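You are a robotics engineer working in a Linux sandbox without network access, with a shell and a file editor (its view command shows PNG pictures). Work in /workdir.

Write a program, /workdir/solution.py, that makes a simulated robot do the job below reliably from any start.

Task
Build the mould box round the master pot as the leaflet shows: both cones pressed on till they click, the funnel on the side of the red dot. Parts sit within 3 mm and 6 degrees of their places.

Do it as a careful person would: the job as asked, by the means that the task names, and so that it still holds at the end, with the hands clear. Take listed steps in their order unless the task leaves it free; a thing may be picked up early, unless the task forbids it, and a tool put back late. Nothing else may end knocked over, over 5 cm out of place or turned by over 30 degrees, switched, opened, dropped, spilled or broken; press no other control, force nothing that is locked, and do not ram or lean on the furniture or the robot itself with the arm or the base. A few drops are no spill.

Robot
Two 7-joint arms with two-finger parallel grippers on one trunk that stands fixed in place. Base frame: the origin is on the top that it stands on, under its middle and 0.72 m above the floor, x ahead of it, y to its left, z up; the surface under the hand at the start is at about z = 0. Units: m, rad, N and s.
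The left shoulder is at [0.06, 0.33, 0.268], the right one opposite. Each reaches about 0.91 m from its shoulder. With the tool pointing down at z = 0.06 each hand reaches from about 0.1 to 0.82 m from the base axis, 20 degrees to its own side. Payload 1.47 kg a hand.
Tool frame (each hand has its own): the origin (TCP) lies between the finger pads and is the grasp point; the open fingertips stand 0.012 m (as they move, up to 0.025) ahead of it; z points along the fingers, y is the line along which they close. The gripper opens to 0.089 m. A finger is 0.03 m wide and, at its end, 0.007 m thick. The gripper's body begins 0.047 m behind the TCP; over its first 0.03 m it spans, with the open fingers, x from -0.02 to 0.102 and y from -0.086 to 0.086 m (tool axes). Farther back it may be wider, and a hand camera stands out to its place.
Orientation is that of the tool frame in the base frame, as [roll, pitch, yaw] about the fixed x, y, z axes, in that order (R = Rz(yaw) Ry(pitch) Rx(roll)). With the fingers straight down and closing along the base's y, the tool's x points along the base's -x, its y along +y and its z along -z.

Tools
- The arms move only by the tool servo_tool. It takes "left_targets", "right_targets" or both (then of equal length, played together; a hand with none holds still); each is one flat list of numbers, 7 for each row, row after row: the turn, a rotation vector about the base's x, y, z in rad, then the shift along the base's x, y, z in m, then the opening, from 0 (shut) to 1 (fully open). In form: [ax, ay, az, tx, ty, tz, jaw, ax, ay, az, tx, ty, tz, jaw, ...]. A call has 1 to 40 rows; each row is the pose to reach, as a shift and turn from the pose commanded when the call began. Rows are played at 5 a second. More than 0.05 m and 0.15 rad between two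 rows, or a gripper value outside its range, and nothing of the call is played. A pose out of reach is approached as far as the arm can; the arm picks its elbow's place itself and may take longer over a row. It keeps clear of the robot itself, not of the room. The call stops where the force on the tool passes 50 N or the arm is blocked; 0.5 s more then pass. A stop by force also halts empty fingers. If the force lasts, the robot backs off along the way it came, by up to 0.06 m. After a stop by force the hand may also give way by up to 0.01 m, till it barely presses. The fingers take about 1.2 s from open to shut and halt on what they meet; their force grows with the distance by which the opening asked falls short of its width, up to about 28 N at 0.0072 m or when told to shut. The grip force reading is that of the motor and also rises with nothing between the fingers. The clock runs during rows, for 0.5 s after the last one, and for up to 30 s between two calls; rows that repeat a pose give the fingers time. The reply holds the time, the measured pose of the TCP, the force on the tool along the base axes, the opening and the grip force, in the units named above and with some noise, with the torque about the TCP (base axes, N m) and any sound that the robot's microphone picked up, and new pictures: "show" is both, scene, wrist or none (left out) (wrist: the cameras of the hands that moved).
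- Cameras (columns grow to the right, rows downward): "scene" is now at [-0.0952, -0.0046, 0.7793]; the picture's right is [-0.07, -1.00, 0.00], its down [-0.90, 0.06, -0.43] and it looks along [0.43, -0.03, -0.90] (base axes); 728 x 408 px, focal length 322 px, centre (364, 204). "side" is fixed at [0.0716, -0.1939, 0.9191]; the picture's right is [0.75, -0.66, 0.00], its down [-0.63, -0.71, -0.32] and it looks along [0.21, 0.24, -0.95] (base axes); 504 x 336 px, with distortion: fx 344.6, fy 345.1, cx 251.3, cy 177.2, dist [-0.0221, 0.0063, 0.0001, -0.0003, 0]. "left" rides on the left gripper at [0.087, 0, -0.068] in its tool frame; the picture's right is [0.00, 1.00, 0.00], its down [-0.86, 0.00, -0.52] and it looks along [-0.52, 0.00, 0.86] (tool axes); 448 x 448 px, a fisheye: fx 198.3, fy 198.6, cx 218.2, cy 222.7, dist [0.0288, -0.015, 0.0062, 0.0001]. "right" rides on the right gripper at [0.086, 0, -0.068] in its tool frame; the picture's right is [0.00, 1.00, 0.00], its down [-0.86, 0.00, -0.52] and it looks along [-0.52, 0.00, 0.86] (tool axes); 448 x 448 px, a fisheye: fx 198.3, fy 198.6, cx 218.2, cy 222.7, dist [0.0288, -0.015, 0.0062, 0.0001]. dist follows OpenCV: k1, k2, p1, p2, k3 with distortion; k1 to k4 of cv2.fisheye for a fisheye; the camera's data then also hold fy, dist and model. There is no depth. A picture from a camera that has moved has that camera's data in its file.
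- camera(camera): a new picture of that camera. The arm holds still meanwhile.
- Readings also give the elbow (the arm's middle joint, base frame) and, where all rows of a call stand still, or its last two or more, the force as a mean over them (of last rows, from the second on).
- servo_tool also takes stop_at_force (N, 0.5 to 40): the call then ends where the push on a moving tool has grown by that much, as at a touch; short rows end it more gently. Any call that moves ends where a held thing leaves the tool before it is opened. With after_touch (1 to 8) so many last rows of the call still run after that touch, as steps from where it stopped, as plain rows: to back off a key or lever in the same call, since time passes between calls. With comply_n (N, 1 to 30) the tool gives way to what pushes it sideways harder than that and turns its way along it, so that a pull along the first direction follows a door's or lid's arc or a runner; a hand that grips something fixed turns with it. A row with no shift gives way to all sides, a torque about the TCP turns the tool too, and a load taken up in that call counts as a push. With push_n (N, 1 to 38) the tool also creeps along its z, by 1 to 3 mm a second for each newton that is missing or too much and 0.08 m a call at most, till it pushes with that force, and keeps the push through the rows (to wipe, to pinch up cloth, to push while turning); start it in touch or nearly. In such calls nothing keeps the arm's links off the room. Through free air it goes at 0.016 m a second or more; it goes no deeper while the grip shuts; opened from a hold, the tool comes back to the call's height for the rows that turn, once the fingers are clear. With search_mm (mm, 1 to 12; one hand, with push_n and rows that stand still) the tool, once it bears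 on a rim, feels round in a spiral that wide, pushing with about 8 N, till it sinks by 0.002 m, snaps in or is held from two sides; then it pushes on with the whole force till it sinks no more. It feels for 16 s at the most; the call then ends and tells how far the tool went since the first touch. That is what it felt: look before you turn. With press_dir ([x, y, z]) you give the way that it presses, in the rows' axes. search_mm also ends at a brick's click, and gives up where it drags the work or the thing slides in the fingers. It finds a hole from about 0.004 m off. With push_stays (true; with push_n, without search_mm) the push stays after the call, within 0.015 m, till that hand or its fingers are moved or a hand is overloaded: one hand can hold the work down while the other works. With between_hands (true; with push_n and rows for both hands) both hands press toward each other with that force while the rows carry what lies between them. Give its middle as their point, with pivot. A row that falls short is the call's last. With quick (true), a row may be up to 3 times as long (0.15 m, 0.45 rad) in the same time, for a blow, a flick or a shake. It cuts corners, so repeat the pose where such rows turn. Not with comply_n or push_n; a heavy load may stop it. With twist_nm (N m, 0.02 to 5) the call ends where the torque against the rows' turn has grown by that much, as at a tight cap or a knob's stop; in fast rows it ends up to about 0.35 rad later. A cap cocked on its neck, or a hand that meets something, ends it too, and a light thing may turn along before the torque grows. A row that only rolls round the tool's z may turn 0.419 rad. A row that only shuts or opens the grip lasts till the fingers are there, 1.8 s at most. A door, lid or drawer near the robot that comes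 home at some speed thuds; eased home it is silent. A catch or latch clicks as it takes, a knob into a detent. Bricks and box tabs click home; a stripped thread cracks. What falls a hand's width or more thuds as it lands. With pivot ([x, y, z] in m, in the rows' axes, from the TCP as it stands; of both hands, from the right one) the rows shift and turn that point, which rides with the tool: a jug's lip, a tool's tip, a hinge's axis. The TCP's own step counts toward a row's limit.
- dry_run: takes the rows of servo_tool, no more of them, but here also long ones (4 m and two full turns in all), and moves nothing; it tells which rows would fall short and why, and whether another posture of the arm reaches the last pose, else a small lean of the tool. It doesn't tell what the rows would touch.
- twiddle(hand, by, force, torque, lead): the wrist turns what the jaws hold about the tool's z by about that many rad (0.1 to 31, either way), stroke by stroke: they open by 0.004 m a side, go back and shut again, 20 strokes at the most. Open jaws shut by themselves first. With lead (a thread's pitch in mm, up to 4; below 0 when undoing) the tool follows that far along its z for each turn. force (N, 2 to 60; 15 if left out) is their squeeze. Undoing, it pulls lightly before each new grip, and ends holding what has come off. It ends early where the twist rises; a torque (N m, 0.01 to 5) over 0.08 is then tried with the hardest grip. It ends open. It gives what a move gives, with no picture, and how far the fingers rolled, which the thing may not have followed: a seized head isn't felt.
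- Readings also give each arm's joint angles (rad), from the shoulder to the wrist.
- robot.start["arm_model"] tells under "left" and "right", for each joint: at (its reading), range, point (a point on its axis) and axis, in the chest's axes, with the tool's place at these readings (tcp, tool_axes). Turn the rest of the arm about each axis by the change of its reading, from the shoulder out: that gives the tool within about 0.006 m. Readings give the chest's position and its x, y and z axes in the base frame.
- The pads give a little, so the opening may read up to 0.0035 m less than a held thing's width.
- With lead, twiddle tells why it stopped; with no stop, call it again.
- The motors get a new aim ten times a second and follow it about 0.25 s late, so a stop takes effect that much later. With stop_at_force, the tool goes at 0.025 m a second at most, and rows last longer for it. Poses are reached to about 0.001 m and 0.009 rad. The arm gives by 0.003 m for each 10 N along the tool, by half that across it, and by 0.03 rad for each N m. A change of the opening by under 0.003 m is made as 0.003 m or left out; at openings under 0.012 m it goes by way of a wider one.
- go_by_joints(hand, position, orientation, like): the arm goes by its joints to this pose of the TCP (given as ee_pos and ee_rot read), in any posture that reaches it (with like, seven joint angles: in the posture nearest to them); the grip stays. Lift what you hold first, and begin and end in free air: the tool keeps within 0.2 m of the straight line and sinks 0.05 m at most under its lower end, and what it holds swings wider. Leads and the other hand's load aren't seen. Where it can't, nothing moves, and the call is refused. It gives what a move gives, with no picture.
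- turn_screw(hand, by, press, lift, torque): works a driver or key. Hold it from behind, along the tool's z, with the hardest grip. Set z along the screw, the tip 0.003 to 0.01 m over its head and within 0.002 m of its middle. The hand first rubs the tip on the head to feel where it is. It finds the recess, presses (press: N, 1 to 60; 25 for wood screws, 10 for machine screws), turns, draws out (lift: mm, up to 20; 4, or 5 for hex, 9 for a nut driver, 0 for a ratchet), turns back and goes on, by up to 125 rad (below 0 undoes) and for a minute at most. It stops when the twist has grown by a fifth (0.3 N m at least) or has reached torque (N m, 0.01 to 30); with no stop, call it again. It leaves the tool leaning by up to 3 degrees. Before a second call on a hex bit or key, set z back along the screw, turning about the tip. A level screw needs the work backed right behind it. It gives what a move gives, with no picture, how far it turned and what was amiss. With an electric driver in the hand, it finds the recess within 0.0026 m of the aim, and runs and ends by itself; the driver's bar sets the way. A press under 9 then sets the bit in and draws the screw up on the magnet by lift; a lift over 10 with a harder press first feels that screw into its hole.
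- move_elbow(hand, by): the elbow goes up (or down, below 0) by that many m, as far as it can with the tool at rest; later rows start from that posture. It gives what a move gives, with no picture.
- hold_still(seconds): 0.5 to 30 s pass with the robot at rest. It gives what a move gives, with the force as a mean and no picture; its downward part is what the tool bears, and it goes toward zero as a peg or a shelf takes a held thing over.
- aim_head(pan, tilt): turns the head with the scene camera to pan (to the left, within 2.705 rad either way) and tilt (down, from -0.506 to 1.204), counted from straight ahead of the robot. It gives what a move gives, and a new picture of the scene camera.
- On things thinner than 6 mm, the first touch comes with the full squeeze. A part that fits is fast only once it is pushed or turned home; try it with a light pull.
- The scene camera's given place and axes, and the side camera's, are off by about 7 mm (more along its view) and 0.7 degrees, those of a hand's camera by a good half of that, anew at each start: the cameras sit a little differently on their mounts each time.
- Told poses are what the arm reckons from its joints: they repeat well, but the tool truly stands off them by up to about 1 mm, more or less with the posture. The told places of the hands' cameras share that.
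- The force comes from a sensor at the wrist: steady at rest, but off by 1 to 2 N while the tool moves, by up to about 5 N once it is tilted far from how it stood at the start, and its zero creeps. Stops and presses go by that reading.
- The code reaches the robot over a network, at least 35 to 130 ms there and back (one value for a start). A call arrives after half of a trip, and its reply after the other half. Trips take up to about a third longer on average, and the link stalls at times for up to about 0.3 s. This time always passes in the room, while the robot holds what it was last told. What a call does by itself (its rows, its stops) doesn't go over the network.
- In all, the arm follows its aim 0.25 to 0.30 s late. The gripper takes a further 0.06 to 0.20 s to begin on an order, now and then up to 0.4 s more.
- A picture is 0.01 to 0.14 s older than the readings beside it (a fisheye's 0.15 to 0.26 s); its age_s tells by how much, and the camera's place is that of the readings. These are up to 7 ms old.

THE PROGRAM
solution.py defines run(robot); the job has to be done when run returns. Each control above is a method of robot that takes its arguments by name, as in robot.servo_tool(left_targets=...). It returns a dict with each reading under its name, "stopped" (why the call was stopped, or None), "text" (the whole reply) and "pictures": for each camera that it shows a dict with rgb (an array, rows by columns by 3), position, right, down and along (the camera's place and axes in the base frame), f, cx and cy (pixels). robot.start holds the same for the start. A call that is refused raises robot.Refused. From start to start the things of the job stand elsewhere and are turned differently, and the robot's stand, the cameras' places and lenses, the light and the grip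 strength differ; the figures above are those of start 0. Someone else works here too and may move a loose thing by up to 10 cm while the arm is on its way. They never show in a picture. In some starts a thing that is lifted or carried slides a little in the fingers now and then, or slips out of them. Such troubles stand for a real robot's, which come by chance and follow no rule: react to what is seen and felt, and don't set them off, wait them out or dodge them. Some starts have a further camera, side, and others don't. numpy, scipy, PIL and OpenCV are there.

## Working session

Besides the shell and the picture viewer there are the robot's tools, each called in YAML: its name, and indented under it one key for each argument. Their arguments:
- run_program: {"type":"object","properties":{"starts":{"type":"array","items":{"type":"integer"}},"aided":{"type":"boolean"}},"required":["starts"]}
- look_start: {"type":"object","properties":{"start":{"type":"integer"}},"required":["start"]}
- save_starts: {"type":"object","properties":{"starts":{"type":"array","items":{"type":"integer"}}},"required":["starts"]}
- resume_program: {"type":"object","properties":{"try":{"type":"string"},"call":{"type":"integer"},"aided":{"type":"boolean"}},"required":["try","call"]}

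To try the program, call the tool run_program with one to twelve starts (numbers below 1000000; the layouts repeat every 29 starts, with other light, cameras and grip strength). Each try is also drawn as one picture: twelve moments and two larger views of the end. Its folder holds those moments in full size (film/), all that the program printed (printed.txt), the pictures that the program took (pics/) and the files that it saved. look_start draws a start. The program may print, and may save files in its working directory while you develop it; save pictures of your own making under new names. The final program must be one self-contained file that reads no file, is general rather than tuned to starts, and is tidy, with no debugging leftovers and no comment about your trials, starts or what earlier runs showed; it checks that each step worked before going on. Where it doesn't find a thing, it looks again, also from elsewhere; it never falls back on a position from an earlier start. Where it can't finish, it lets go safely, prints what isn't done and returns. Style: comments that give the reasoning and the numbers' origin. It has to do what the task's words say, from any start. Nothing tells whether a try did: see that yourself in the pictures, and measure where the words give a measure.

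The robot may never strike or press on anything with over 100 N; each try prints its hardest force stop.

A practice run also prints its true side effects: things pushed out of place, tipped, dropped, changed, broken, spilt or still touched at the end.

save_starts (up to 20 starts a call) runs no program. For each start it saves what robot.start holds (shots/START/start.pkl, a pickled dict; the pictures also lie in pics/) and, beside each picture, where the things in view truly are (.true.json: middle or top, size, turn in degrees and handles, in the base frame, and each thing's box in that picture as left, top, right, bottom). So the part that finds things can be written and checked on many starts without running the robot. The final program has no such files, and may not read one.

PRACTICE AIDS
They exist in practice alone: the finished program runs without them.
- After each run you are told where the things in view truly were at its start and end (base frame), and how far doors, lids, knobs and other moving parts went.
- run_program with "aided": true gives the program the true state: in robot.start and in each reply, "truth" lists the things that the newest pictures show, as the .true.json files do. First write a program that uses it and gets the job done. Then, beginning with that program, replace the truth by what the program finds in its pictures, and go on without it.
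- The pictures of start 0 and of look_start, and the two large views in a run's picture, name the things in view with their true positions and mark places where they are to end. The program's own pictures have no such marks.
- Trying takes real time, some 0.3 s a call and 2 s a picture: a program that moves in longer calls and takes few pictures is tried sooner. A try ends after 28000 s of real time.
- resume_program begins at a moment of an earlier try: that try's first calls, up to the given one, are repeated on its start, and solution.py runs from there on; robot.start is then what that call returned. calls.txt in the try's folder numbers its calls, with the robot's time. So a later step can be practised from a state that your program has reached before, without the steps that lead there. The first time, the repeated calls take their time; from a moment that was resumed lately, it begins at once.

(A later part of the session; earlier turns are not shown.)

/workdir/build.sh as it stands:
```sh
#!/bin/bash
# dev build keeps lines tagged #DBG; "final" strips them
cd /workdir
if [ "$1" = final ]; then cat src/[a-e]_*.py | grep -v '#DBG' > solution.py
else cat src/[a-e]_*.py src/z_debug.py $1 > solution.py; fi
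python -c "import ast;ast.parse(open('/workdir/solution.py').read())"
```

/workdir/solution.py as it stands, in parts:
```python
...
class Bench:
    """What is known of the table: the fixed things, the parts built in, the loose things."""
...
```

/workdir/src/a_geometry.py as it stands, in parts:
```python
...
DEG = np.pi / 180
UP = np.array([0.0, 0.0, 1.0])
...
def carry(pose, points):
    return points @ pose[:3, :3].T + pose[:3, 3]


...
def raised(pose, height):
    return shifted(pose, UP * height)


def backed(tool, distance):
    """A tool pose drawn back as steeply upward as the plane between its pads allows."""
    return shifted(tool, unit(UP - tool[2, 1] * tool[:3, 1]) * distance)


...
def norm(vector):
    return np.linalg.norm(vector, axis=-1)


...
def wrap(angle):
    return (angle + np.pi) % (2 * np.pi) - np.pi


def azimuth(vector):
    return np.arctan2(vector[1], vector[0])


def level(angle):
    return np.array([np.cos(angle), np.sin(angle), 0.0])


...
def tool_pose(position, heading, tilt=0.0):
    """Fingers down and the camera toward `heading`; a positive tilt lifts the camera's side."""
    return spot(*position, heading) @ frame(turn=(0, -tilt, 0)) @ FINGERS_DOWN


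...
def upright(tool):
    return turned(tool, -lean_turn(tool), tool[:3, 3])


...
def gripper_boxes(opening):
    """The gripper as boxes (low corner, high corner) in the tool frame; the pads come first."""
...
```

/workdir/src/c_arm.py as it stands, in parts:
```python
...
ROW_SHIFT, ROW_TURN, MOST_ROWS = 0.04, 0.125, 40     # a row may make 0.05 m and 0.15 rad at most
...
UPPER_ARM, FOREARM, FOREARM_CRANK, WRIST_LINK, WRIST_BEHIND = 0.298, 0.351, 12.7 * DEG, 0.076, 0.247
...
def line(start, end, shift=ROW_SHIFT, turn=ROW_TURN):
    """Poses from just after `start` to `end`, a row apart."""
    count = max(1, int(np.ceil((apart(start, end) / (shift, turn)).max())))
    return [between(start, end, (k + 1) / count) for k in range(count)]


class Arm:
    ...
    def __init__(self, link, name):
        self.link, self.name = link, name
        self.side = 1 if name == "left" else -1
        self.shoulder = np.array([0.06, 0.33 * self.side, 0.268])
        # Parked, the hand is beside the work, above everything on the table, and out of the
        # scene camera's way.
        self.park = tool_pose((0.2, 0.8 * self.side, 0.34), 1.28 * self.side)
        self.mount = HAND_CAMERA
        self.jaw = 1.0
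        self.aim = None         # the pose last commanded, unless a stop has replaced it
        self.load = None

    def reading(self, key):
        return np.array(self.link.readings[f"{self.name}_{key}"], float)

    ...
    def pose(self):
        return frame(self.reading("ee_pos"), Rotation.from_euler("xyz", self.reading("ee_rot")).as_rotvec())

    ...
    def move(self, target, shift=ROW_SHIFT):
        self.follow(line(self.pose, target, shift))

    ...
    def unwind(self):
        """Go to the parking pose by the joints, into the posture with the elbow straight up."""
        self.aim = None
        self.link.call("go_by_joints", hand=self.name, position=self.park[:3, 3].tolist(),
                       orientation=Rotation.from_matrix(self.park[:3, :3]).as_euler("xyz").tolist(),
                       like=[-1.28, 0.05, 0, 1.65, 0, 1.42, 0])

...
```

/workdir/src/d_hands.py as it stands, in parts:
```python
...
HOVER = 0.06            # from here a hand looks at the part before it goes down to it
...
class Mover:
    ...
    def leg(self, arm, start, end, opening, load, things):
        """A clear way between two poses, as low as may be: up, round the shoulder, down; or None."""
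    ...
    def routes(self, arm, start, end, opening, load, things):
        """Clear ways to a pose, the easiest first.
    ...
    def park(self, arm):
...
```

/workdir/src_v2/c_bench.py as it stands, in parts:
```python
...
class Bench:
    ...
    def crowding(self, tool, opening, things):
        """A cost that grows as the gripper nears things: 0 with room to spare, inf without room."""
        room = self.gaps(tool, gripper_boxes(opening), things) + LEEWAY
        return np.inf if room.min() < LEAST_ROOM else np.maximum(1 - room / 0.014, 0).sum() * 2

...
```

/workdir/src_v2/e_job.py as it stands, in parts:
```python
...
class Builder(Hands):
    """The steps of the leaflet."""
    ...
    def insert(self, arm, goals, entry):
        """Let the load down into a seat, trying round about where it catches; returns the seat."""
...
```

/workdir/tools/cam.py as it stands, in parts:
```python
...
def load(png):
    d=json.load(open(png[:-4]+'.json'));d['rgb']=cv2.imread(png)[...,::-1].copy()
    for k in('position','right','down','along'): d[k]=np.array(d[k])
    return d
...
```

```bash
cd /workdir && python - <<'E'
import sys; sys.argv=['x','/workdir/runs/020_start4/reach.pkl']; sys.path.insert(0,'/workdir/tools')
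from reach import *
def pr(r,k): print(r['p'],f"r{r['rollp']:.0f} t{r['tilt']:.0f} w{r['wr']:.2f} tw{r['tw']:.1f} b{r['bend']:.1f} q{r['roll']:.1f}",np.round(r[k]*100).astype(int),f"s{r['strain']:.1f}",'|'.join(x[:9] for x in r['res']))
print('zone0 fails with own2>0.21')
for r in sorted([r for r in rows if r['zone']==0 and r['own'][2]>0.21 and not r['ok'] and r['res']],key=lambda r:r['own'][0]): pr(r,'own')
print('zone1 fails')
for r in sorted([r for r in rows if r['zone']==1 and not r['ok'] and r['res']],key=lambda r:r['trunk'][2]): pr(r,'trunk')
print('zone1 ok close')
for r in sorted([r for r in rows if r['zone']==1 and r['ok']],key=lambda r:r['trunk'][2])[:14]: pr(r,'trunk')
E
```

```text
zone0 fails with own2>0.21
[ 156 -298] r142 t45 w0.21 tw0.2 b1.0 q3.1 [10 18 26] s3.4 body|body|body
[ 147 -273] r-45 t-30 w0.15 tw0.2 b0.9 q-0.2 [10 15 21] s2.4 body|body|body
[ 178 -312] r52 t-30 w0.15 tw-0.3 b0.9 q0.2 [12 16 22] s1.8 body|body|body
[ 179 -301] r103 t45 w0.18 tw0.5 b1.0 q3.0 [12 16 24] s3.4 body|body|body
[ 161 -257] r137 t45 w0.23 tw0.3 b1.1 q3.0 [12 20 28] s3.3 body*|body*|body*
[ 188 -323] r111 t45 w0.20 tw0.5 b1.0 q3.0 [13 18 25] s3.1 body|body|body|body
[ 192 -343] r88 t45 w0.17 tw0.6 b1.0 q2.9 [13 16 22] s4.1 body|body|body|body
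[ 194 -296] r65 t-30 w0.16 tw-0.4 b0.9 q0.3 [14 17 22] s1.7 body*|body*|body*|body*
[ 120 -204] r163 t20 w0.15 tw0.1 b0.8 q3.0 [14 18 22] s5.2 body*|body*|body*
zone1 fails
[  68 -127] r-64 t0 w0.13 tw0.0 b0.4 q-1.1 [14 14 14] s5.7 body*|body*|body*
[ 44 142] r-26 t0 w0.40 tw0.0 b0.5 q-0.4 [15 15 15] s3.3 other*|other*|other*
[ 31 -83] r-168 t-15 w0.18 tw1.0 b0.2 q-1.5 [ 9 12 15] s3.0 joint 4, |joint 4, |joint 4, 
[ 116 -186] r-96 t20 w0.11 tw-0.5 b0.7 q-2.5 [22 19 15] s6.5 body*|body*|body*
[  79 -135] r176 t0 w0.12 tw-0.0 b0.4 q3.1 [16 16 16] s9.3 body*|body*
[  47 -149] r93 t0 w0.11 tw0.0 b0.5 q1.6 [16 16 16] s6.8 body*|body*
[  82 -138] r-38 t0 w0.12 tw-0.0 b0.4 q-0.7 [16 16 16] s5.8 body*|body*|body*
[  45 -130] r-70 t20 w0.13 tw-0.8 b0.5 q-2.2 [14 15 17] s4.5 body*|body*|body*
[  30 -150] r-93 t-15 w0.12 tw0.5 b0.6 q-0.9 [15 16 17] s4.6 body*|body*|body*
[ 45 166] r-107 t0 w0.42 tw0.0 b0.6 q-1.9 [17 17 17] s3.3 other*|other*|other*
[  60 -163] r109 t-15 w0.09 tw-0.5 b0.6 q1.2 [17 18 18] s7.0 joint 2, |joint 2, 
[ 95 159] r0 t0 w0.41 tw0.0 b0.6 q0.0 [19 19 19] s3.0 other*|other*|other*
[ 36 185] r-147 t0 w0.44 tw0.0 b0.6 q-2.6 [19 19 19] s5.2 body*|other*|other*
[112 152] r101 t0 w0.41 tw0.0 b0.6 q1.8 [19 19 19] s2.7 other*|other*|other*
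[ 89 172] r-108 t0 w0.43 tw0.0 b0.6 q-1.9 [19 19 19] s3.3 other*|other*|other*
[112 -37] r-171 t-30 w0.24 tw2.9 b0.2 q-0.2 [12 15 19] s7.5 joint 4, |body*|body*
[  40 -192] r-45 t0 w0.06 tw0.0 b0.9 q-0.8 [20 20 20] s9.2 body*|body*|body*
[  88 -177] r122 t0 w0.08 tw0.0 b0.6 q2.1 [20 20 20] s7.8 joint 2, |joint 2, |joint 2, 
[  49 -196] r-114 t0 w0.06 tw-0.0 b1.0 q-2.0 [20 20 20] s9.6 body|body|body
[ 143 -145] r-100 t0 w0.13 tw-0.0 b0.4 q-1.7 [20 20 20] s4.8 body*|body*|body*
[  46 -200] r143 t0 w0.06 tw0.0 b1.2 q2.5 [20 20 20] s11.1 body
[ 186 -151] r-36 t20 w0.13 tw-1.4 b0.2 q-1.9 [24 22 21] s6.1 body|joint 2, |joint 2, 
[ 148 -147] r-73 t0 w0.13 tw0.0 b0.4 q-1.3 [21 21 21] s4.8 body*|body*|body*
[127 -43] r-6 t45 w0.17 tw-3.0 b0.5 q-3.1 [13 16 22] s10.1 body*|body*|joint 2, |joint 2, 
[139 173] r114 t0 w0.43 tw0.0 b0.6 q2.0 [22 22 22] s2.8 other*|other*|other*
[ 87 -90] r-33 t45 w0.14 tw-2.0 b0.7 q-2.8 [13 16 22] s7.2 body*|joint 1, |body*
[157 -48] r-4 t45 w0.18 tw-3.0 b0.5 q-3.1 [16 18 23] s10.1 joint 2, |body*|joint 4*|joint 2, 
[ 34 170] r-52 t-15 w0.47 tw0.3 b0.9 q-0.7 [17 20 23] s4.7 other|other|other
[ 31 178] r-57 t-15 w0.47 tw0.3 b0.9 q-0.7 [18 20 23] s4.8 other|other|other
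[ 132 -191] r-59 t0 w0.08 tw0.0 b0.6 q-1.0 [23 23 23] s7.8 body*|body*|body*
[ 170 -160] r-33 t45 w0.09 tw-1.8 b0.7 q-2.7 [23 22 23] s9.6 body|body|body|body
[154 179] r-143 t0 w0.44 tw0.0 b0.6 q-2.5 [24 24 24] s3.9 other*|other*|other*
[113 136] r-18 t-15 w0.46 tw0.1 b0.9 q-0.2 [18 21 24] s3.4 other|other|other
[ 65 189] r62 t45 w0.42 tw1.3 b0.8 q2.4 [20 20 24] s4.8 other*|other*|other*|other*
[ 99 165] r133 t20 w0.49 tw0.3 b1.0 q2.6 [19 23 27] s5.1 other|other|other
[ 30 120] r-152 t45 w0.56 tw-0.2 b1.6 q-2.9 [12 19 28] s6.9 other*|other*|other*
[115 202] r-32 t-15 w0.52 tw0.1 b1.0 q-0.4 [23 26 30] s4.6 other|other|other
[ 126 -195] r98 t20 w0.11 tw0.5 b0.7 q2.5 [23 27 30] s6.2 body|body|body
[130 197] r152 t20 w0.54 tw0.2 b1.2 q2.8 [24 28 32] s6.5 other|other|other
[  91 -125] r53 t45 w0.14 tw1.3 b0.8 q2.8 [15 24 33] s5.2 body*|body*|body*
zone1 ok close
[ 154 -134] r-138 t45 w0.31 tw-0.3 b1.1 q-3.0 [20 14 11] s5.1 OK
[159 -15] r-35 t20 w0.25 tw-1.5 b0.2 q-2.0 [16 13 11] s4.0 OK
[ 23 121] r42 t0 w0.38 tw0.0 b0.5 q0.7 [12 12 12] s3.6 OK
[ 37 120] r-36 t0 w0.37 tw0.0 b0.5 q-0.6 [13 13 13] s3.5 OK
[115  53] r-5 t0 w0.31 tw0.0 b0.4 q-0.1 [13 13 13] s2.3 OK
[113 -65] r-51 t0 w0.19 tw-0.0 b0.4 q-0.9 [13 13 13] s2.5 OK
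[  83 -100] r175 t0 w0.16 tw0.0 b0.4 q3.1 [13 13 13] s7.6 OK
[  87 -174] r27 t-15 w0.14 tw-0.1 b0.7 q0.2 [19 16 13] s3.8 OK
[  56 -120] r97 t0 w0.13 tw0.0 b0.4 q1.7 [13 13 13] s5.6 OK
[145  96] r92 t-15 w0.37 tw-0.5 b0.6 q1.1 [17 15 13] s2.5 OK
[122  58] r76 t0 w0.32 tw0.0 b0.4 q1.3 [13 13 13] s2.0 OK
[  88 -103] r82 t0 w0.15 tw0.0 b0.4 q1.4 [14 14 14] s4.2 OK
[122 -64] r-118 t0 w0.20 tw0.0 b0.4 q-2.1 [14 14 14] s2.3 OK
[ 85 110] r76 t0 w0.37 tw0.0 b0.5 q1.3 [14 14 14] s2.8 OK
```

```bash
cd /workdir && python - <<'E'
import sys; sys.argv=['x','/workdir/runs/020_start4/reach.pkl']; sys.path.insert(0,'/workdir/tools')
from reach import *
import collections
Z=[r for r in rows if r['zone']==2 and r['res']]
print(collections.Counter(r['res'][-1] for r in Z))
def pr(r,k): print(r['p'],f"r{r['rollp']:.0f} t{r['tilt']:.0f} w{r['wr']:.2f}",np.round(r[k]*100).astype(int),f"s{r['strain']:.1f}",'|'.join(x[:9] for x in r['res']))
for lo,hi in ((0,.13),(.13,.15),(.15,.17),(.17,.19),(.19,.21),(.21,.23),(.23,.26),(.26,1)):
    Q=[r for r in Z if lo<=r['oth'][2]<hi and r['wr']<0.63]
    print(lo,hi,len(Q),sum(r['ok'] for r in Q),sum(r['res'][0]=='OK' for r in Q))
for lo,hi in ((0,.55),(.55,.6),(.6,.62),(.62,.63),(.63,.64),(.64,.65),(.65,1)):
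    Q=[r for r in Z if lo<=r['wr']<hi and r['oth'][2]>.19]
    print('w',lo,hi,len(Q),sum(r['ok'] for r in Q))
for r in sorted([r for r in Z if not r['ok'] and r['wr']<0.63 and r['oth'][2]>.185],key=lambda r:r['oth'][2]): pr(r,'oth')
E
```

```text
Counter({'OK': 56, 'other': 44, 'other*': 37, 'the arm is stretched': 11, 'the arm is stretched*': 3, 'body*': 2, 'body': 1})
0 0.13 8 0 0
0.13 0.15 15 0 0
0.15 0.17 18 1 0
0.17 0.19 19 4 3
0.19 0.21 25 14 12
0.21 0.23 21 14 11
0.23 0.26 11 6 6
0.26 1 24 17 14
w 0 0.55 66 44
w 0.55 0.6 10 4
w 0.6 0.62 4 3
w 0.62 0.63 1 0
w 0.63 0.64 1 0
w 0.64 0.65 3 0
w 0.65 1 4 0
[197 282] r-40 t-15 w0.60 [15 16 19] s4.0 the arm i|other*|other*
[163 169] r-50 t0 w0.43 [19 19 19] s2.3 other*|other*|other*
[202 191] r168 t20 w0.55 [20 19 19] s5.5 other*|other*|other*
[104 207] r77 t20 w0.46 [13 16 19] s4.3 other*|other*|other*
[166 250] r-128 t-15 w0.48 [13 16 20] s4.5 other*|other*|other*
[178 164] r156 t20 w0.51 [20 20 20] s4.8 other*|other*|other*
[257 307] r28 t0 w0.59 [20 20 20] s2.0 the arm i|other*|other*
[126 214] r137 t45 w0.63 [13 14 20] s7.3 other|the arm i|other|other
[248 261] r114 t0 w0.54 [20 20 20] s2.0 other*|other*|other*
[239 236] r154 t0 w0.52 [20 20 20] s3.9 other*|other*|other*
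[ 60 225] r126 t-30 w0.44 [11 15 20] s6.0 other|other
[186 254] r125 t20 w0.58 [15 17 21] s4.6 other*|the arm i|other*
[213 185] r77 t0 w0.46 [21 21 21] s1.7 other*|other*|other*
[109 228] r-96 t-30 w0.49 [11 16 21] s4.9 other|other|other
[251 227] r85 t0 w0.51 [22 22 22] s1.4 other*|other*|other*
[ 75 219] r-127 t-30 w0.44 [11 16 22] s5.4 other|other|other
[239 215] r-12 t-15 w0.56 [21 21 22] s1.6 other*|other*|the arm i
[187 152] r52 t0 w0.42 [22 22 22] s1.4 other*|other*|other*
[ 92 226] r165 t-30 w0.41 [11 16 22] s9.3 other*|other*|other*
[237 183] r73 t0 w0.47 [23 23 23] s1.0 other*|other*|other*
[281 262] r103 t0 w0.56 [23 23 23] s1.0 other*|other*|other*
[222 317] r9 t45 w0.54 [16 18 24] s13.5 the arm i|other*|other*|other*
[214 309] r106 t20 w0.61 [16 20 24] s4.1 other*|the arm i|other*
[115 222] r106 t45 w0.56 [12 17 24] s5.5 other|other|other
[128 239] r93 t45 w0.54 [11 18 26] s5.5 other|other|other
[108 145] r105 t45 w0.49 [19 22 27] s3.7 other*|other*|other*|other*
[222 233] r-9 t45 w0.46 [19 22 27] s11.4 other*|other*|other*|other*
[ 70 223] r22 t45 w0.42 [11 19 28] s11.4 other*|other*|other*
[115 240] r41 t45 w0.44 [11 19 28] s6.3 other*|other*|other*
[194 182] r52 t20 w0.42 [20 24 28] s2.8 other*|other*|other*
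[119 188] r84 t45 w0.48 [15 21 29] s4.4 other*|other*|other*|other*
```

```bash
cd /workdir && cat tools/truth.py | head -30; python - <<'E'
import json,glob,numpy as np,pickle
L={}
for s in range(29):
    T={}
    for f in glob.glob(f'shots/{s}/pics/*.true.json'):
        d=json.load(open(f))
        for t in (d['things'] if isinstance(d,dict) else d):
            T[(t['name'],tuple(np.round(t.get('centre',t.get('top')),3)))]=t
    L[s]=list(T.values())
    w=[]
    for t in L[s]:
        if t['name'] in("register cone","master pot","weight pin","small funnel","pouring bridge"):
            c=np.array(t['centre'][:2]); dr,dl,dt=[np.linalg.norm(c-p) for p in ((.06,-.33),(.06,.33),(0,0))]
            if min(dr,dl)<0.2 or dt<0.14: w.append(f"{t['name'].split()[1]}({c[0]*1000:.0f},{c[1]*1000:.0f}) {'R' if dr<dl else 'L'}{min(dr,dl)*1000:.0f} T{dt*1000:.0f}")
    n=sum(t['name'] in("register cone","master pot","weight pin","small funnel","pouring bridge") for t in L[s])
    print(s,n,'; '.join(w))
print(L[0][0])
pickle.dump(L,open('tools/layouts.pkl','wb'))
E
```

```text
import json,glob
def truth(s):
    T={}
    for f in glob.glob(f'/workdir/shots/{s}/pics/*.true.json'):
        for t in json.load(open(f))['things']:
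            T[(t['name'],tuple(t['centre']))]=t
    return [T[k] for k in sorted(T)]
0 6 funnel(253,-311) R194 T401
1 6 pin(163,212) L157 T267; funnel(81,88) L243 T120
2 6 bridge(142,-195) R158 T241
3 6 funnel(112,-14) R320 T113; cone(93,171) L162 T195
4 6 pin(115,-237) R108 T263; funnel(87,-61) R270 T106
5 6 funnel(141,-266) R103 T301
6 6 
7 6 
8 6 cone(150,161) L191 T220
9 6 
10 6 pot(66,172) L158 T184
11 6 pot(141,-230) R129 T270
12 6 
13 6 
14 6 pot(125,12) L325 T126; bridge(60,-196) R134 T205
15 6 pot(97,183) L152 T207; funnel(79,-142) R189 T162; cone(95,78) L254 T123
16 6 pin(43,-155) R176 T161
17 6 pot(184,224) L163 T290
18 6 pot(177,-315) R118 T361; funnel(72,81) L249 T108; cone(94,213) L122 T233; cone(94,13) L319 T95
19 6 pot(97,71) L262 T120; funnel(137,167) L180 T216
20 6 pot(95,35) L297 T101; cone(103,-29) R304 T107
21 6 bridge(168,-322) R108 T363; pin(115,32) L303 T119; cone(153,180) L176 T236
22 6 bridge(81,-156) R175 T176
23 6 pot(11,108) L227 T109; cone(83,224) L108 T239
24 6 pot(208,-237) R175 T315
25 6 cone(150,-169) R184 T226
26 6 
27 6 bridge(86,-65) R266 T108
28 6 cone(82,41) L290 T92
{'name': 'master pot', 'centre': [0.454, -0.089, 0.024], 'size': [0.052, 0.052, 0.048], 'yaw': 87.0, 'tilt': 0, 'foot_top_z': [0.0, 0.048], 'box': [108, 192, 137, 220]}
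```

```bash
cd /workdir && python - <<'E'
p='src/c_arm.py'; s=open(p).read()
s=s.replace('''        # Parked, the hand is beside the work, above everything on the table, and out of the
        # scene camera's way.
        self.park = tool_pose((0.2, 0.8 * self.side, 0.34), 1.28 * self.side)''','''        # Parked, the arm points outward: above everything on the table, out of the scene
        # camera's way, and with its elbow and its shoulder's housing turned from the work.
        self.park = tool_pose((-0.04, 0.89 * self.side, 0.34), 1.75 * self.side)''')
s=s.replace("like=[-1.28, 0.05, 0, 1.65, 0, 1.42, 0]","like=[-1.75, 0.3, 0, 1.95, 0, 1.6, 0]")
open(p,'w').write(s)
E
cat > exp/e8.py <<'E'
@guarded
def run(robot):
    b = Builder(robot)
    zone = 0 if abs(robot.start["left_ee_pos"][0] - 0.3737) < 1e-3 else 2
    for arm in b.arms:
        arm.move(raised(arm.pose, 0.36 - arm.pose[2, 3]))
        b.park(arm)
        print(arm.reading("joint angles"), arm.reading("elbow"))
    rng = np.random.default_rng(2)
    arm = b.arms[1]
    arm.jaw = 0.45
    things = b.bench.things()
    out = []
    t0 = time.time()
    while time.time() - t0 < 700:
        centre = [(0.06, -0.33), (0, 0), (0.06, 0.33)][zone]
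        r, a = rng.uniform(0.1, 0.19), rng.uniform(*[(-0.1, 1.6), (-1.4, 1.4), (-1.6, -0.3)][zone])
        p = np.array([*centre, 0.025]) + r * level(a)
        tilt = rng.choice([0, 20, 30, 45, 60, -15, -25])
        heading = a + (np.pi if tilt > 0 else 0) + rng.uniform(-1.7, 1.7) if tilt else rng.uniform(-np.pi, np.pi)
        tool = tool_pose(p, heading, tilt * DEG)
        if b.bench.crowding(tool, 0.04, things[:3]) == np.inf:
            continue
        if zone == 0 and norm((carry(tool, -UP * WRIST_BEHIND) - arm.shoulder)[:2]) < 0.185:
            continue
        above = backed(tool, HOVER)
        results = []
        for path in b.routes(arm, arm.pose, above, 0.04, None, things):
            legs = path, line(above, tool)
            stride = sum(map(len, legs)) // (MOST_ROWS - len(legs)) + 1
            rows = [pose for leg in legs for pose in leg[::-stride][::-1]]
            try:
                text = robot.dry_run(**arm.rows(arm.pose, rows))["text"]
            except robot.Refused as e:
                text = "refused " + str(e)
            results.append((len(rows), text[:400], rows))
            if "every row" in text or "no clear posture" in text or len(results) > 2:
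                break
        out.append((zone, tool, results))
    pickle.dump(out, open("reach.pkl", "wb"))
    print(len(out))
E
./build.sh exp/e8.py
```

```text
(no output)
```

run_program:
  starts: [0,4]
  aided: true

```text
start 0: the program ran to its end; ended at 115 s after 648 calls; force stops 0; side effects: none; picture: runs/021_start0/film.png
truly, at the start (base frame, m): master pot middle [0.454, -0.089, 0.024], turned 87.0 degrees; long wall middle [0.257, 0.215, 0.046], turned -90.0 degrees; short wall middle [0.367, 0.215, 0.046], turned -90.0 degrees; long wall middle [0.312, 0.215, 0.046], turned -90.0 degrees; short wall middle [0.422, 0.215, 0.046], turned -90.0 degrees; pouring bridge middle [0.138, -0.078, 0.012], turned 133.0 degrees; weight pin middle [0.281, -0.202, 0.01], turned 63.0 degrees; small funnel middle [0.253, -0.311, 0.021], turned -108.0 degrees; register cone middle [0.308, -0.133, 0.007], turned 166.0 degrees; register cone middle [0.39, -0.146, 0.007], turned 33.0 degrees; mould box leaflet middle [0.635, -0.001, 0.128], turned -91.0 degrees
truly, at the end (base frame, m): master pot middle [0.454, -0.089, 0.024], turned 87.0 degrees; long wall middle [0.257, 0.215, 0.046], turned -90.0 degrees; short wall middle [0.367, 0.215, 0.046], turned -90.0 degrees; long wall middle [0.312, 0.215, 0.046], turned -90.0 degrees; short wall middle [0.422, 0.215, 0.046], turned -90.0 degrees; pouring bridge middle [0.138, -0.078, 0.012], turned 133.0 degrees; weight pin middle [0.281, -0.202, 0.01], turned 63.0 degrees; small funnel middle [0.253, -0.311, 0.021], turned -108.0 degrees; register cone middle [0.308, -0.133, 0.007], turned 166.0 degrees; register cone middle [0.39, -0.146, 0.007], turned 33.0 degrees
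[-1.717  0.339 -0.04   1.283  0.016  1.52  -0.007] [0.0371 0.4749 0.527 ]
[-1.719  0.339 -0.04   1.283  0.017  1.52  -0.007] [ 0.036  -0.4749  0.5272]
226
finished, real 714s

start 4: the program ran to its end; ended at 147 s after 645 calls; force stops 0; side effects: none; picture: runs/021_start4/film.png
truly, at the start (base frame, m): master pot middle [0.45, -0.01, 0.024], turned 166.0 degrees; long wall middle [0.257, 0.265, 0.046], turned -90.0 degrees; short wall middle [0.367, 0.265, 0.046], turned -90.0 degrees; long wall middle [0.312, 0.265, 0.046], turned -90.0 degrees; short wall middle [0.422, 0.265, 0.046], turned -90.0 degrees; pouring bridge middle [0.357, -0.143, 0.012], turned 16.0 degrees; weight pin middle [0.115, -0.237, 0.01], turned -119.0 degrees; small funnel middle [0.087, -0.061, 0.021], turned 163.0 degrees; register cone middle [0.453, -0.134, 0.007], turned -30.0 degrees; register cone middle [0.493, -0.194, 0.007], turned 11.0 degrees; mould box leaflet middle [0.604, 0.153, 0.128], turned -91.0 degrees
truly, at the end (base frame, m): master pot middle [0.45, -0.01, 0.024], turned 166.0 degrees; long wall middle [0.257, 0.265, 0.046], turned -90.0 degrees; short wall middle [0.367, 0.265, 0.046], turned -90.0 degrees; long wall middle [0.312, 0.265, 0.046], turned -90.0 degrees; short wall middle [0.422, 0.265, 0.046], turned -90.0 degrees; pouring bridge middle [0.357, -0.143, 0.012], turned 16.0 degrees; weight pin middle [0.115, -0.237, 0.01], turned -119.0 degrees; small funnel middle [0.087, -0.061, 0.021], turned 163.0 degrees; register cone middle [0.453, -0.134, 0.007], turned -30.0 degrees; register cone middle [0.493, -0.194, 0.007], turned 11.0 degrees
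[-1.731  0.335 -0.021  1.29   0.005  1.515 -0.003] [0.0361 0.474  0.5269]
[-1.723  0.337 -0.031  1.288  0.01   1.515 -0.003] [ 0.036  -0.4739  0.5269]
471
finished, real 711s
```

```bash
cd /workdir && sed -i 's/like=\[-1.75, 0.3, 0, 1.95, 0, 1.6, 0\]/like=[-1.75, 0.34, 0, 1.28, 0, 1.52, 0]/' src/c_arm.py && cat > tools/reach2.py <<'E'
import sys; sys.path.insert(0,'/workdir/tools')
from reach import *
import collections
z=rows[0]['zone']
c=np.array([0.06,-0.33 if z==0 else 0.33,0])
G=np.stack(np.meshgrid(*[np.linspace(0,1,4)]*3),-1).reshape(-1,1,3)
for r in rows:
    t=r['tool']; B=gripper_boxes(0.04); pts=carry(t,B[:,0]+G*(B[:,1]-B[:,0]))
    r['gap']=norm((pts-c)[...,:2]).min(0)
    r['a']=azimuth(t[:3,3]-c)/DEG; r['R']=norm((t[:3,3]-c)[:2])
    r['rel']=wrap(azimuth(upright(t)[:3,0])-r['a']*DEG-np.pi)/DEG
print(collections.Counter(r['res'][-1] if r['res'] else 'none' for r in rows))
for t in (-25,-15,0,20,30,45,60):
    line_=[]
    for lo,hi in ((.1,.115),(.115,.13),(.13,.145),(.145,.16),(.16,.19)):
        Q=[r for r in rows if abs(r['tilt']-t)<2 and lo<=r['R']<hi and r['res']]
        line_.append(f"{sum(r['ok'] for r in Q)}/{len(Q)}")
    print('tilt',t,line_)
k='own' if z==0 else 'oth'
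for lo,hi in ((0,.13),(.13,.15),(.15,.17),(.17,.19),(.19,.21),(.21,.23),(.23,.26),(.26,1)):
    line_=[]
    for a,b in ((0,.06),(.06,.07),(.07,.08),(.08,.09),(.09,.1),(.1,.12),(.12,1)):
        Q=[r for r in rows if lo<=r[k][2]<hi and a<=r['gap'][:12].min()<b and r['wr']<0.61 and r['res']]
        line_.append(f"{sum(r['ok'] for r in Q)}/{len(Q)}".rjust(6))
    print('wrist',lo,hi,*line_)
if len(sys.argv)>2:
  for r in sorted([r for r in rows if r['ok']],key=lambda r:r['R'])[:22]:
    print(f"R{r['R']*1000:.0f} a{r['a']:.0f} rel{r['rel']:.0f} r{r['rollp']:.0f} t{r['tilt']:.0f} w{r['wr']:.2f} tw{r['tw']:.1f} b{r['bend']:.1f} q{r['roll']:.1f} gap{r['gap'][:12].min()*1000:.0f}",np.round(r[k]*100).astype(int),'|'.join(x[:9] for x in r['res']))
E
python tools/reach2.py runs/021_start0/reach.pkl v; python tools/reach2.py runs/021_start4/reach.pkl v
```

```text
Counter({'body*': 176, 'OK': 39, 'body': 4, 'joint 4, 7*': 3, 'joint 1, 2*': 2, 'joint 1, 3, 4, 7*': 1, 'none': 1})
tilt -25 ['0/0', '0/0', '0/0', '0/0', '0/0']
tilt -15 ['0/0', '0/0', '0/0', '0/0', '0/0']
tilt 0 ['0/0', '0/0', '0/0', '0/0', '39/225']
tilt 20 ['0/0', '0/0', '0/0', '0/0', '0/0']
tilt 30 ['0/0', '0/0', '0/0', '0/0', '0/0']
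tilt 45 ['0/0', '0/0', '0/0', '0/0', '0/0']
tilt 60 ['0/0', '0/0', '0/0', '0/0', '0/0']
wrist 0 0.13    0/0    0/0    0/0    0/0    0/0    0/0    0/0
wrist 0.13 0.15    0/0    0/0    0/0    0/0    0/0    0/0    0/0
wrist 0.15 0.17    0/0    0/0    0/0    0/0    0/0    0/0    0/0
wrist 0.17 0.19    0/0    0/0   4/11  10/17   7/11   5/48 13/138
wrist 0.19 0.21    0/0    0/0    0/0    0/0    0/0    0/0    0/0
wrist 0.21 0.23    0/0    0/0    0/0    0/0    0/0    0/0    0/0
wrist 0.23 0.26    0/0    0/0    0/0    0/0    0/0    0/0    0/0
wrist 0.26 1    0/0    0/0    0/0    0/0    0/0    0/0    0/0
R185 a10 rel-18 r162 t0 w0.11 tw0.0 b0.5 q2.8 gap79 [19 19 19] body*|body*|OK
R185 a43 rel-32 r148 t0 w0.11 tw0.0 b0.5 q2.6 gap94 [19 19 19] body*|OK
R185 a22 rel-25 r155 t0 w0.11 tw0.0 b0.5 q2.7 gap85 [19 19 19] OK
R186 a1 rel-31 r149 t0 w0.11 tw-0.0 b0.5 q2.6 gap93 [19 19 19] OK
R186 a8 rel-63 r117 t0 w0.11 tw0.0 b0.5 q2.0 gap122 [19 19 19] body*|body*|OK
R186 a49 rel-1 r179 t0 w0.11 tw0.0 b0.5 q3.1 gap78 [19 19 19] body*|body*|OK
R186 a-2 rel-47 r133 t0 w0.11 tw-0.0 b0.5 q2.3 gap120 [19 19 19] body*|body*|OK
R186 a40 rel-32 r148 t0 w0.11 tw0.0 b0.5 q2.6 gap95 [19 19 19] body*|body*|OK
R186 a36 rel-20 r160 t0 w0.11 tw-0.0 b0.5 q2.8 gap81 [19 19 19] body*|OK
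R186 a20 rel-12 r168 t0 w0.11 tw0.0 b0.5 q2.9 gap77 [19 19 19] body*|body*|OK
R186 a11 rel-49 r131 t0 w0.11 tw-0.0 b0.5 q2.3 gap122 [19 19 19] body*|body*|OK
R187 a-4 rel-72 r108 t0 w0.11 tw0.0 b0.5 q1.9 gap120 [19 19 19] body*|body*|OK
R187 a71 rel-23 r157 t0 w0.11 tw0.0 b0.5 q2.7 gap85 [19 19 19] body*|body*|OK
R187 a60 rel-3 r177 t0 w0.11 tw-0.0 b0.5 q3.1 gap79 [19 19 19] body*|body*|OK
R187 a7 rel-68 r112 t0 w0.11 tw-0.0 b0.5 q1.9 gap122 [19 19 19] OK
R187 a20 rel-44 r136 t0 w0.11 tw-0.0 b0.5 q2.4 gap115 [19 19 19] body*|body*|OK
R187 a28 rel-61 r119 t0 w0.11 tw0.0 b0.5 q2.1 gap122 [19 19 19] body*|body*|OK
R187 a-6 rel-55 r125 t0 w0.11 tw-0.0 b0.5 q2.2 gap122 [19 19 19] body*|OK
R187 a20 rel-82 r98 t0 w0.11 tw0.0 b0.5 q1.7 gap119 [19 19 19] body*|body*|OK
R187 a12 rel-78 r102 t0 w0.11 tw-0.0 b0.5 q1.8 gap119 [19 19 19] body*|body*|OK
R188 a6 rel-97 r83 t0 w0.11 tw-0.0 b0.5 q1.5 gap119 [19 19 19] body*|body*|OK
R188 a20 rel-47 r133 t0 w0.11 tw0.0 b0.5 q2.3 gap120 [19 19 19] body*|body*|OK
Counter({'OK': 229, 'other': 129, 'other*': 89, 'none': 15, 'body': 7, 'the arm is stretched': 1, 'body*': 1})
tilt -25 ['0/0', '0/0', '0/0', '0/0', '0/0']
tilt -15 ['0/0', '0/0', '0/0', '0/0', '0/0']
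tilt 0 ['0/2', '4/53', '20/93', '46/89', '159/219']
tilt 20 ['0/0', '0/0', '0/0', '0/0', '0/0']
tilt 30 ['0/0', '0/0', '0/0', '0/0', '0/0']
tilt 45 ['0/0', '0/0', '0/0', '0/0', '0/0']
tilt 60 ['0/0', '0/0', '0/0', '0/0', '0/0']
wrist 0 0.13   0/21   4/34    0/0    0/0    0/0    0/0    0/0
wrist 0.13 0.15    0/3   1/27  13/63  17/25    0/0    0/0    0/0
wrist 0.15 0.17    0/8    0/4    2/7   9/25  47/62  18/22    0/0
wrist 0.17 0.19    0/0    0/6   7/15    2/4   8/10  73/88  28/32
wrist 0.19 0.21    0/0    0/0    0/0    0/0    0/0    0/0    0/0
wrist 0.21 0.23    0/0    0/0    0/0    0/0    0/0    0/0    0/0
wrist 0.23 0.26    0/0    0/0    0/0    0/0    0/0    0/0    0/0
wrist 0.26 1    0/0    0/0    0/0    0/0    0/0    0/0    0/0
R129 a-64 rel-157 r-125 t0 w0.47 tw0.0 b0.7 q-2.2 gap68 [13 13 13] OK
R129 a-62 rel-171 r-137 t0 w0.47 tw0.0 b0.7 q-2.4 gap70 [13 13 13] OK
R129 a-82 rel-137 r-128 t0 w0.46 tw0.0 b0.6 q-2.2 gap67 [13 13 13] OK
R129 a-81 rel-143 r-132 t0 w0.46 tw0.0 b0.6 q-2.3 gap70 [13 13 13] OK
R132 a-62 rel149 r-177 t0 w0.47 tw-0.0 b0.7 q-3.1 gap73 [13 13 13] OK
R133 a-77 rel47 r63 t0 w0.46 tw0.0 b0.6 q1.1 gap69 [13 13 13] OK
R133 a-86 rel177 r-178 t0 w0.45 tw0.0 b0.6 q-3.1 gap75 [13 13 13] OK
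R133 a-65 rel144 r176 t0 w0.47 tw-0.0 b0.7 q3.1 gap75 [13 13 13] OK
R134 a-54 rel171 r-145 t0 w0.48 tw0.0 b0.7 q-2.5 gap75 [13 13 13] OK
R136 a-92 rel140 r138 t0 w0.45 tw-0.0 b0.6 q2.4 gap74 [14 14 14] OK
R136 a-71 rel-145 r-120 t0 w0.46 tw0.0 b0.6 q-2.1 gap77 [14 14 14] OK
R137 a-90 rel147 r147 t0 w0.45 tw0.0 b0.6 q2.6 gap79 [14 14 14] OK
R137 a-77 rel-139 r-123 t0 w0.45 tw0.0 b0.6 q-2.1 gap75 [14 14 14] OK
R138 a-83 rel153 r161 t0 w0.45 tw-0.0 b0.6 q2.8 gap78 [14 14 14] OK
R139 a-45 rel130 r-176 t0 w0.49 tw0.0 b0.7 q-3.1 gap74 [14 14 14] OK
R139 a-69 rel169 r-164 t0 w0.46 tw0.0 b0.6 q-2.9 gap79 [14 14 14] OK
R141 a-72 rel-157 r-135 t0 w0.45 tw-0.0 b0.6 q-2.4 gap80 [14 14 14] OK
R142 a-78 rel167 r-177 t0 w0.45 tw0.0 b0.6 q-3.1 gap82 [14 14 14] OK
R143 a-62 rel137 r172 t0 w0.46 tw0.0 b0.7 q3.0 gap80 [14 14 14] OK
R143 a-83 rel-142 r-133 t0 w0.44 tw0.0 b0.6 q-2.3 gap83 [14 14 14] OK
R143 a-59 rel168 r-153 t0 w0.47 tw0.0 b0.7 q-2.7 gap83 [14 14 14] OK
R144 a-89 rel128 r128 t0 w0.44 tw0.0 b0.6 q2.2 gap79 [14 14 14] OK
```

```bash
cd /workdir && sed -i 's/p = np.array(\[\*centre, 0.025\])/p = np.array([*centre, 0.035])/; s/rng.choice(\[0, 20, 30, 45, 60, -15, -25\])/rng.choice([20, 30, 45, 60, -15, -25])/; s/rng.uniform(0.1, 0.19)/rng.uniform(0.1, 0.17)/; s/< 700/< 560/' exp/e8.py && ./build.sh exp/e8.py && python - <<'E'
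import sys; sys.path.insert(0,'/workdir')
from solution import *
b=Bench()
for t in (20,30,45,60,-15,-25):
    print(t, b.crowding(tool_pose((0.3,0,0.035),0,t*DEG),0.04,b.things()))
E
```

```text
20 0.37344228583784744
30 0.5537712940893571
45 0.703761081768739
60 inf
-15 0.19375290770280573
-25 0.4937536286215507
```

run_program:
  starts: [0,4]
  aided: true

```text
start 0: the program ran to its end; ended at 120 s after 618 calls; force stops 0; side effects: none; picture: runs/022_start0/film.png
truly, at the start (base frame, m): master pot middle [0.454, -0.089, 0.024], turned 87.0 degrees; long wall middle [0.257, 0.215, 0.046], turned -90.0 degrees; short wall middle [0.367, 0.215, 0.046], turned -90.0 degrees; long wall middle [0.312, 0.215, 0.046], turned -90.0 degrees; short wall middle [0.422, 0.215, 0.046], turned -90.0 degrees; pouring bridge middle [0.138, -0.078, 0.012], turned 133.0 degrees; weight pin middle [0.281, -0.202, 0.01], turned 63.0 degrees; small funnel middle [0.253, -0.311, 0.021], turned -108.0 degrees; register cone middle [0.308, -0.133, 0.007], turned 166.0 degrees; register cone middle [0.39, -0.146, 0.007], turned 33.0 degrees; mould box leaflet middle [0.635, -0.001, 0.128], turned -91.0 degrees
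truly, at the end (base frame, m): master pot middle [0.454, -0.089, 0.024], turned 87.0 degrees; long wall middle [0.257, 0.215, 0.046], turned -90.0 degrees; short wall middle [0.367, 0.215, 0.046], turned -90.0 degrees; long wall middle [0.312, 0.215, 0.046], turned -90.0 degrees; short wall middle [0.422, 0.215, 0.046], turned -90.0 degrees; pouring bridge middle [0.138, -0.078, 0.012], turned 133.0 degrees; weight pin middle [0.281, -0.202, 0.01], turned 63.0 degrees; small funnel middle [0.253, -0.311, 0.021], turned -108.0 degrees; register cone middle [0.308, -0.133, 0.007], turned 166.0 degrees; register cone middle [0.39, -0.146, 0.007], turned 33.0 degrees
[-1.719  0.34  -0.037  1.281  0.012  1.52  -0.002] [0.0361 0.4749 0.527 ]
[-1.726  0.342 -0.03   1.278  0.014  1.524  0.   ] [ 0.0359 -0.4759  0.5271]
588
finished, real 578s

start 4: the program ran to its end; ended at 111 s after 459 calls; force stops 0; side effects: none; picture: runs/022_start4/film.png
truly, at the start (base frame, m): master pot middle [0.45, -0.01, 0.024], turned 166.0 degrees; long wall middle [0.257, 0.265, 0.046], turned -90.0 degrees; short wall middle [0.367, 0.265, 0.046], turned -90.0 degrees; long wall middle [0.312, 0.265, 0.046], turned -90.0 degrees; short wall middle [0.422, 0.265, 0.046], turned -90.0 degrees; pouring bridge middle [0.357, -0.143, 0.012], turned 16.0 degrees; weight pin middle [0.115, -0.237, 0.01], turned -119.0 degrees; small funnel middle [0.087, -0.061, 0.021], turned 163.0 degrees; register cone middle [0.453, -0.134, 0.007], turned -30.0 degrees; register cone middle [0.493, -0.194, 0.007], turned 11.0 degrees; mould box leaflet middle [0.604, 0.153, 0.128], turned -91.0 degrees
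truly, at the end (base frame, m): master pot middle [0.45, -0.01, 0.024], turned 166.0 degrees; long wall middle [0.257, 0.265, 0.046], turned -90.0 degrees; short wall middle [0.367, 0.265, 0.046], turned -90.0 degrees; long wall middle [0.312, 0.265, 0.046], turned -90.0 degrees; short wall middle [0.422, 0.265, 0.046], turned -90.0 degrees; pouring bridge middle [0.357, -0.143, 0.012], turned 16.0 degrees; weight pin middle [0.115, -0.237, 0.01], turned -119.0 degrees; small funnel middle [0.087, -0.061, 0.021], turned 163.0 degrees; register cone middle [0.453, -0.134, 0.007], turned -30.0 degrees; register cone middle [0.493, -0.194, 0.007], turned 11.0 degrees
[-1.717  0.339 -0.04   1.285  0.012  1.518 -0.007] [0.037  0.475  0.5269]
[-1.719  0.34  -0.035  1.281  0.009  1.52  -0.005] [ 0.036 -0.475  0.527]
343
finished, real 578s
```

```bash
cd /workdir && python tools/reach2.py runs/022_start0/reach.pkl; python tools/reach2.py runs/022_start4/reach.pkl; python - <<'E'
import sys; sys.argv=['x','/workdir/runs/022_start4/reach.pkl']; sys.path.insert(0,'/workdir/tools')
import io,contextlib
with contextlib.redirect_stdout(io.StringIO()):
    from reach2 import *
for r in sorted([r for r in rows if not r['ok'] and r['res'] and r['gap'][:12].min()>0.085 and r['oth'][2]>0.17 and r['wr']<0.61],key=lambda r:r['tilt'])[:30]:
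    print(f"R{r['R']*1000:.0f} a{r['a']:.0f} rel{r['rel']:.0f} r{r['rollp']:.0f} t{r['tilt']:.0f} w{r['wr']:.2f} tw{r['tw']:.1f} b{r['bend']:.1f} q{r['roll']:.1f} gap{r['gap'][:12].min()*1000:.0f}",np.round(r['oth']*100).astype(int),np.round(r['trunk'][2]*100),'|'.join(x[:9] for x in r['res']))
E
```

```text
Counter({'OK': 428, 'body': 132, 'none': 17, 'body*': 10, 'joint 3, 7*': 1})
tilt -25 ['5/17', '18/22', '14/15', '19/23', '18/19']
tilt -15 ['0/0', '10/10', '8/8', '31/31', '18/19']
tilt 0 ['0/0', '0/0', '0/0', '0/0', '0/0']
tilt 20 ['0/0', '0/6', '7/16', '24/24', '23/23']
tilt 30 ['0/6', '1/14', '20/23', '35/36', '28/28']
tilt 45 ['4/20', '10/25', '19/30', '22/24', '20/21']
tilt 60 ['7/24', '11/25', '15/20', '23/24', '18/18']
wrist 0 0.13    0/0    0/0    0/0    0/0    0/0    0/0    0/0
wrist 0.13 0.15    0/0    0/0    0/0    0/0    0/0    0/0    0/0
wrist 0.15 0.17    0/0    0/0    0/0    0/0    0/0    0/0    0/0
wrist 0.17 0.19    0/0    0/2    0/2    4/9  10/11    0/0    0/0
wrist 0.19 0.21    0/3   0/12   2/15  12/17  23/23  28/29    0/0
wrist 0.21 0.23    1/8    1/6    2/9   9/11  32/34  23/23    7/7
wrist 0.23 0.26    0/7  11/24  13/21  16/19  13/14  32/32  11/11
wrist 0.26 1    1/2   7/18  17/31  15/26  38/45  65/65  35/35
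Counter({'OK': 172, 'other': 66, 'other*': 49, 'the arm is stretched': 24, 'none': 15, 'body': 11, 'the arm is stretched*': 5, 'body*': 1})
tilt -25 ['3/8', '7/15', '4/11', '8/12', '5/5']
tilt -15 ['4/10', '6/13', '5/15', '9/15', '10/13']
tilt 0 ['0/0', '0/0', '0/0', '0/0', '0/0']
tilt 20 ['0/2', '0/5', '3/14', '11/18', '12/16']
tilt 30 ['0/1', '1/10', '6/11', '7/13', '11/12']
tilt 45 ['1/10', '4/12', '6/14', '7/10', '9/11']
tilt 60 ['4/11', '8/16', '5/7', '13/14', '3/4']
wrist 0 0.13    0/0    0/0    0/0    0/0    0/0    0/0    0/0
wrist 0.13 0.15    0/3    0/1    0/0    0/0    0/0    0/0    0/0
wrist 0.15 0.17    0/2   2/11    0/7    0/1    1/1    0/0    0/0
wrist 0.17 0.19    0/0    0/4   3/14  10/16    6/8    0/1    0/0
wrist 0.19 0.21    0/1    0/7    1/5    2/6   9/11    6/9    0/0
wrist 0.21 0.23    0/1    0/3    2/5    2/5   9/15  11/15    3/3
wrist 0.23 0.26    0/0   3/13   5/11    5/9    5/6  12/15    6/6
wrist 0.26 1    0/1   3/10   6/10   7/11  13/15  24/24  12/12
R130 a-45 rel-144 r-90 t-25 w0.52 tw0.6 b0.9 q-1.1 gap95 [13 17 22] 34.0 other*|other*|other*
R151 a-24 rel-138 r-59 t-25 w0.60 tw0.4 b1.3 q-0.8 gap115 [15 19 24] 42.0 other*|other*|the arm i
R148 a-57 rel-107 r-65 t-25 w0.52 tw0.4 b1.1 q-0.8 gap90 [15 17 20] 34.0 other*|other*|other*
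R130 a-39 rel-135 r-74 t-25 w0.55 tw0.4 b1.1 q-0.9 gap94 [13 17 22] 37.0 other*|other*|other*
R127 a-31 rel-148 r-79 t-25 w0.56 tw0.5 b1.1 q-1.0 gap93 [13 17 22] 38.0 other*|other*|other*
R124 a-48 rel-130 r-80 t-25 w0.53 tw0.5 b1.0 q-1.0 gap88 [12 16 21] 34.0 other
R137 a-46 rel-121 r-68 t-25 w0.55 tw0.4 b1.1 q-0.8 gap93 [14 17 21] 36.0 other*|other*|other*
R142 a-33 rel-145 r-76 t-25 w0.56 tw0.5 b1.1 q-0.9 gap107 [14 19 23] 38.0 other*|other*|other*
R128 a-22 rel160 r-121 t-25 w0.51 tw0.7 b0.7 q-1.5 gap98 [13 18 23] 33.0 other*|other*|other*
R152 a-67 rel-98 r-69 t-25 w0.50 tw0.4 b1.0 q-0.8 gap87 [15 17 20] 31.0 other*|other*|other*
R135 a-22 rel-165 r-86 t-15 w0.56 tw0.3 b0.9 q-1.2 gap98 [14 17 20] 37.0 other*|other*|other*
R168 a-47 rel-89 r-33 t-15 w0.53 tw0.2 b1.1 q-0.4 gap100 [17 17 18] 34.0 other*|other*|other*
R164 a-37 rel-106 r-39 t-15 w0.55 tw0.2 b1.1 q-0.5 gap101 [16 17 19] 36.0 other*|other*|other*
R147 a-21 rel179 r-99 t-15 w0.54 tw0.4 b0.8 q-1.4 gap113 [15 18 21] 36.0 other*|other*|other*
R152 a-17 rel-133 r-47 t-15 w0.60 tw0.2 b1.2 q-0.7 gap106 [15 17 20] 41.0 other*|other*|the arm i
R144 a-20 rel-118 r-36 t-15 w0.60 tw0.1 b1.3 q-0.5 gap91 [14 16 18] 40.0 other*|other*|the arm i
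R160 a-42 rel-99 r-39 t-15 w0.54 tw0.2 b1.1 q-0.5 gap94 [16 17 18] 35.0 other*|other*|other*
R146 a-29 rel-144 r-70 t-15 w0.55 tw0.3 b1.0 q-1.0 gap107 [15 17 20] 37.0 other*|other*|other*
R164 a-31 rel-31 r42 t20 w0.47 tw0.6 b0.5 q1.3 gap86 [16 20 24] 30.0 other*|other*|other*
R167 a-35 rel55 r123 t20 w0.56 tw0.3 b1.1 q2.4 gap116 [17 19 23] 38.0 other*|other*|other*
R168 a-28 rel58 r135 t20 w0.59 tw0.2 b1.3 q2.5 gap116 [17 19 22] 41.0 the arm i|other*|other*
R152 a-74 rel-84 r-64 t20 w0.42 tw-0.7 b0.5 q-1.7 gap86 [15 16 18] 15.0 other*|other*|other*
R153 a-26 rel66 r142 t20 w0.60 tw0.2 b1.3 q2.6 gap98 [15 17 20] 41.0 the arm i|other*|other*
R147 a-49 rel66 r117 t30 w0.55 tw0.4 b1.2 q2.4 gap96 [15 18 23] 37.0 other*|other*|other*
R155 a-46 rel68 r123 t30 w0.56 tw0.4 b1.3 q2.5 gap102 [16 19 23] 39.0 other*|other*|other*
R145 a-50 rel72 r122 t30 w0.56 tw0.4 b1.3 q2.5 gap89 [15 17 22] 38.0 other*|other*|other*
R136 a-28 rel-63 r11 t30 w0.43 tw0.2 b0.2 q0.3 gap89 [14 17 22] 23.0 other*|other*|other*
R169 a-47 rel81 r135 t30 w0.57 tw0.3 b1.4 q2.6 gap105 [17 19 22] 39.0 other*|the arm i|other*
R158 a-63 rel92 r127 t45 w0.58 tw0.5 b1.6 q2.6 gap91 [16 18 23] 40.0 other
R136 a-46 rel66 r119 t45 w0.61 tw0.6 b1.6 q2.5 gap93 [14 19 26] 43.0 the arm i|other*|other*
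```

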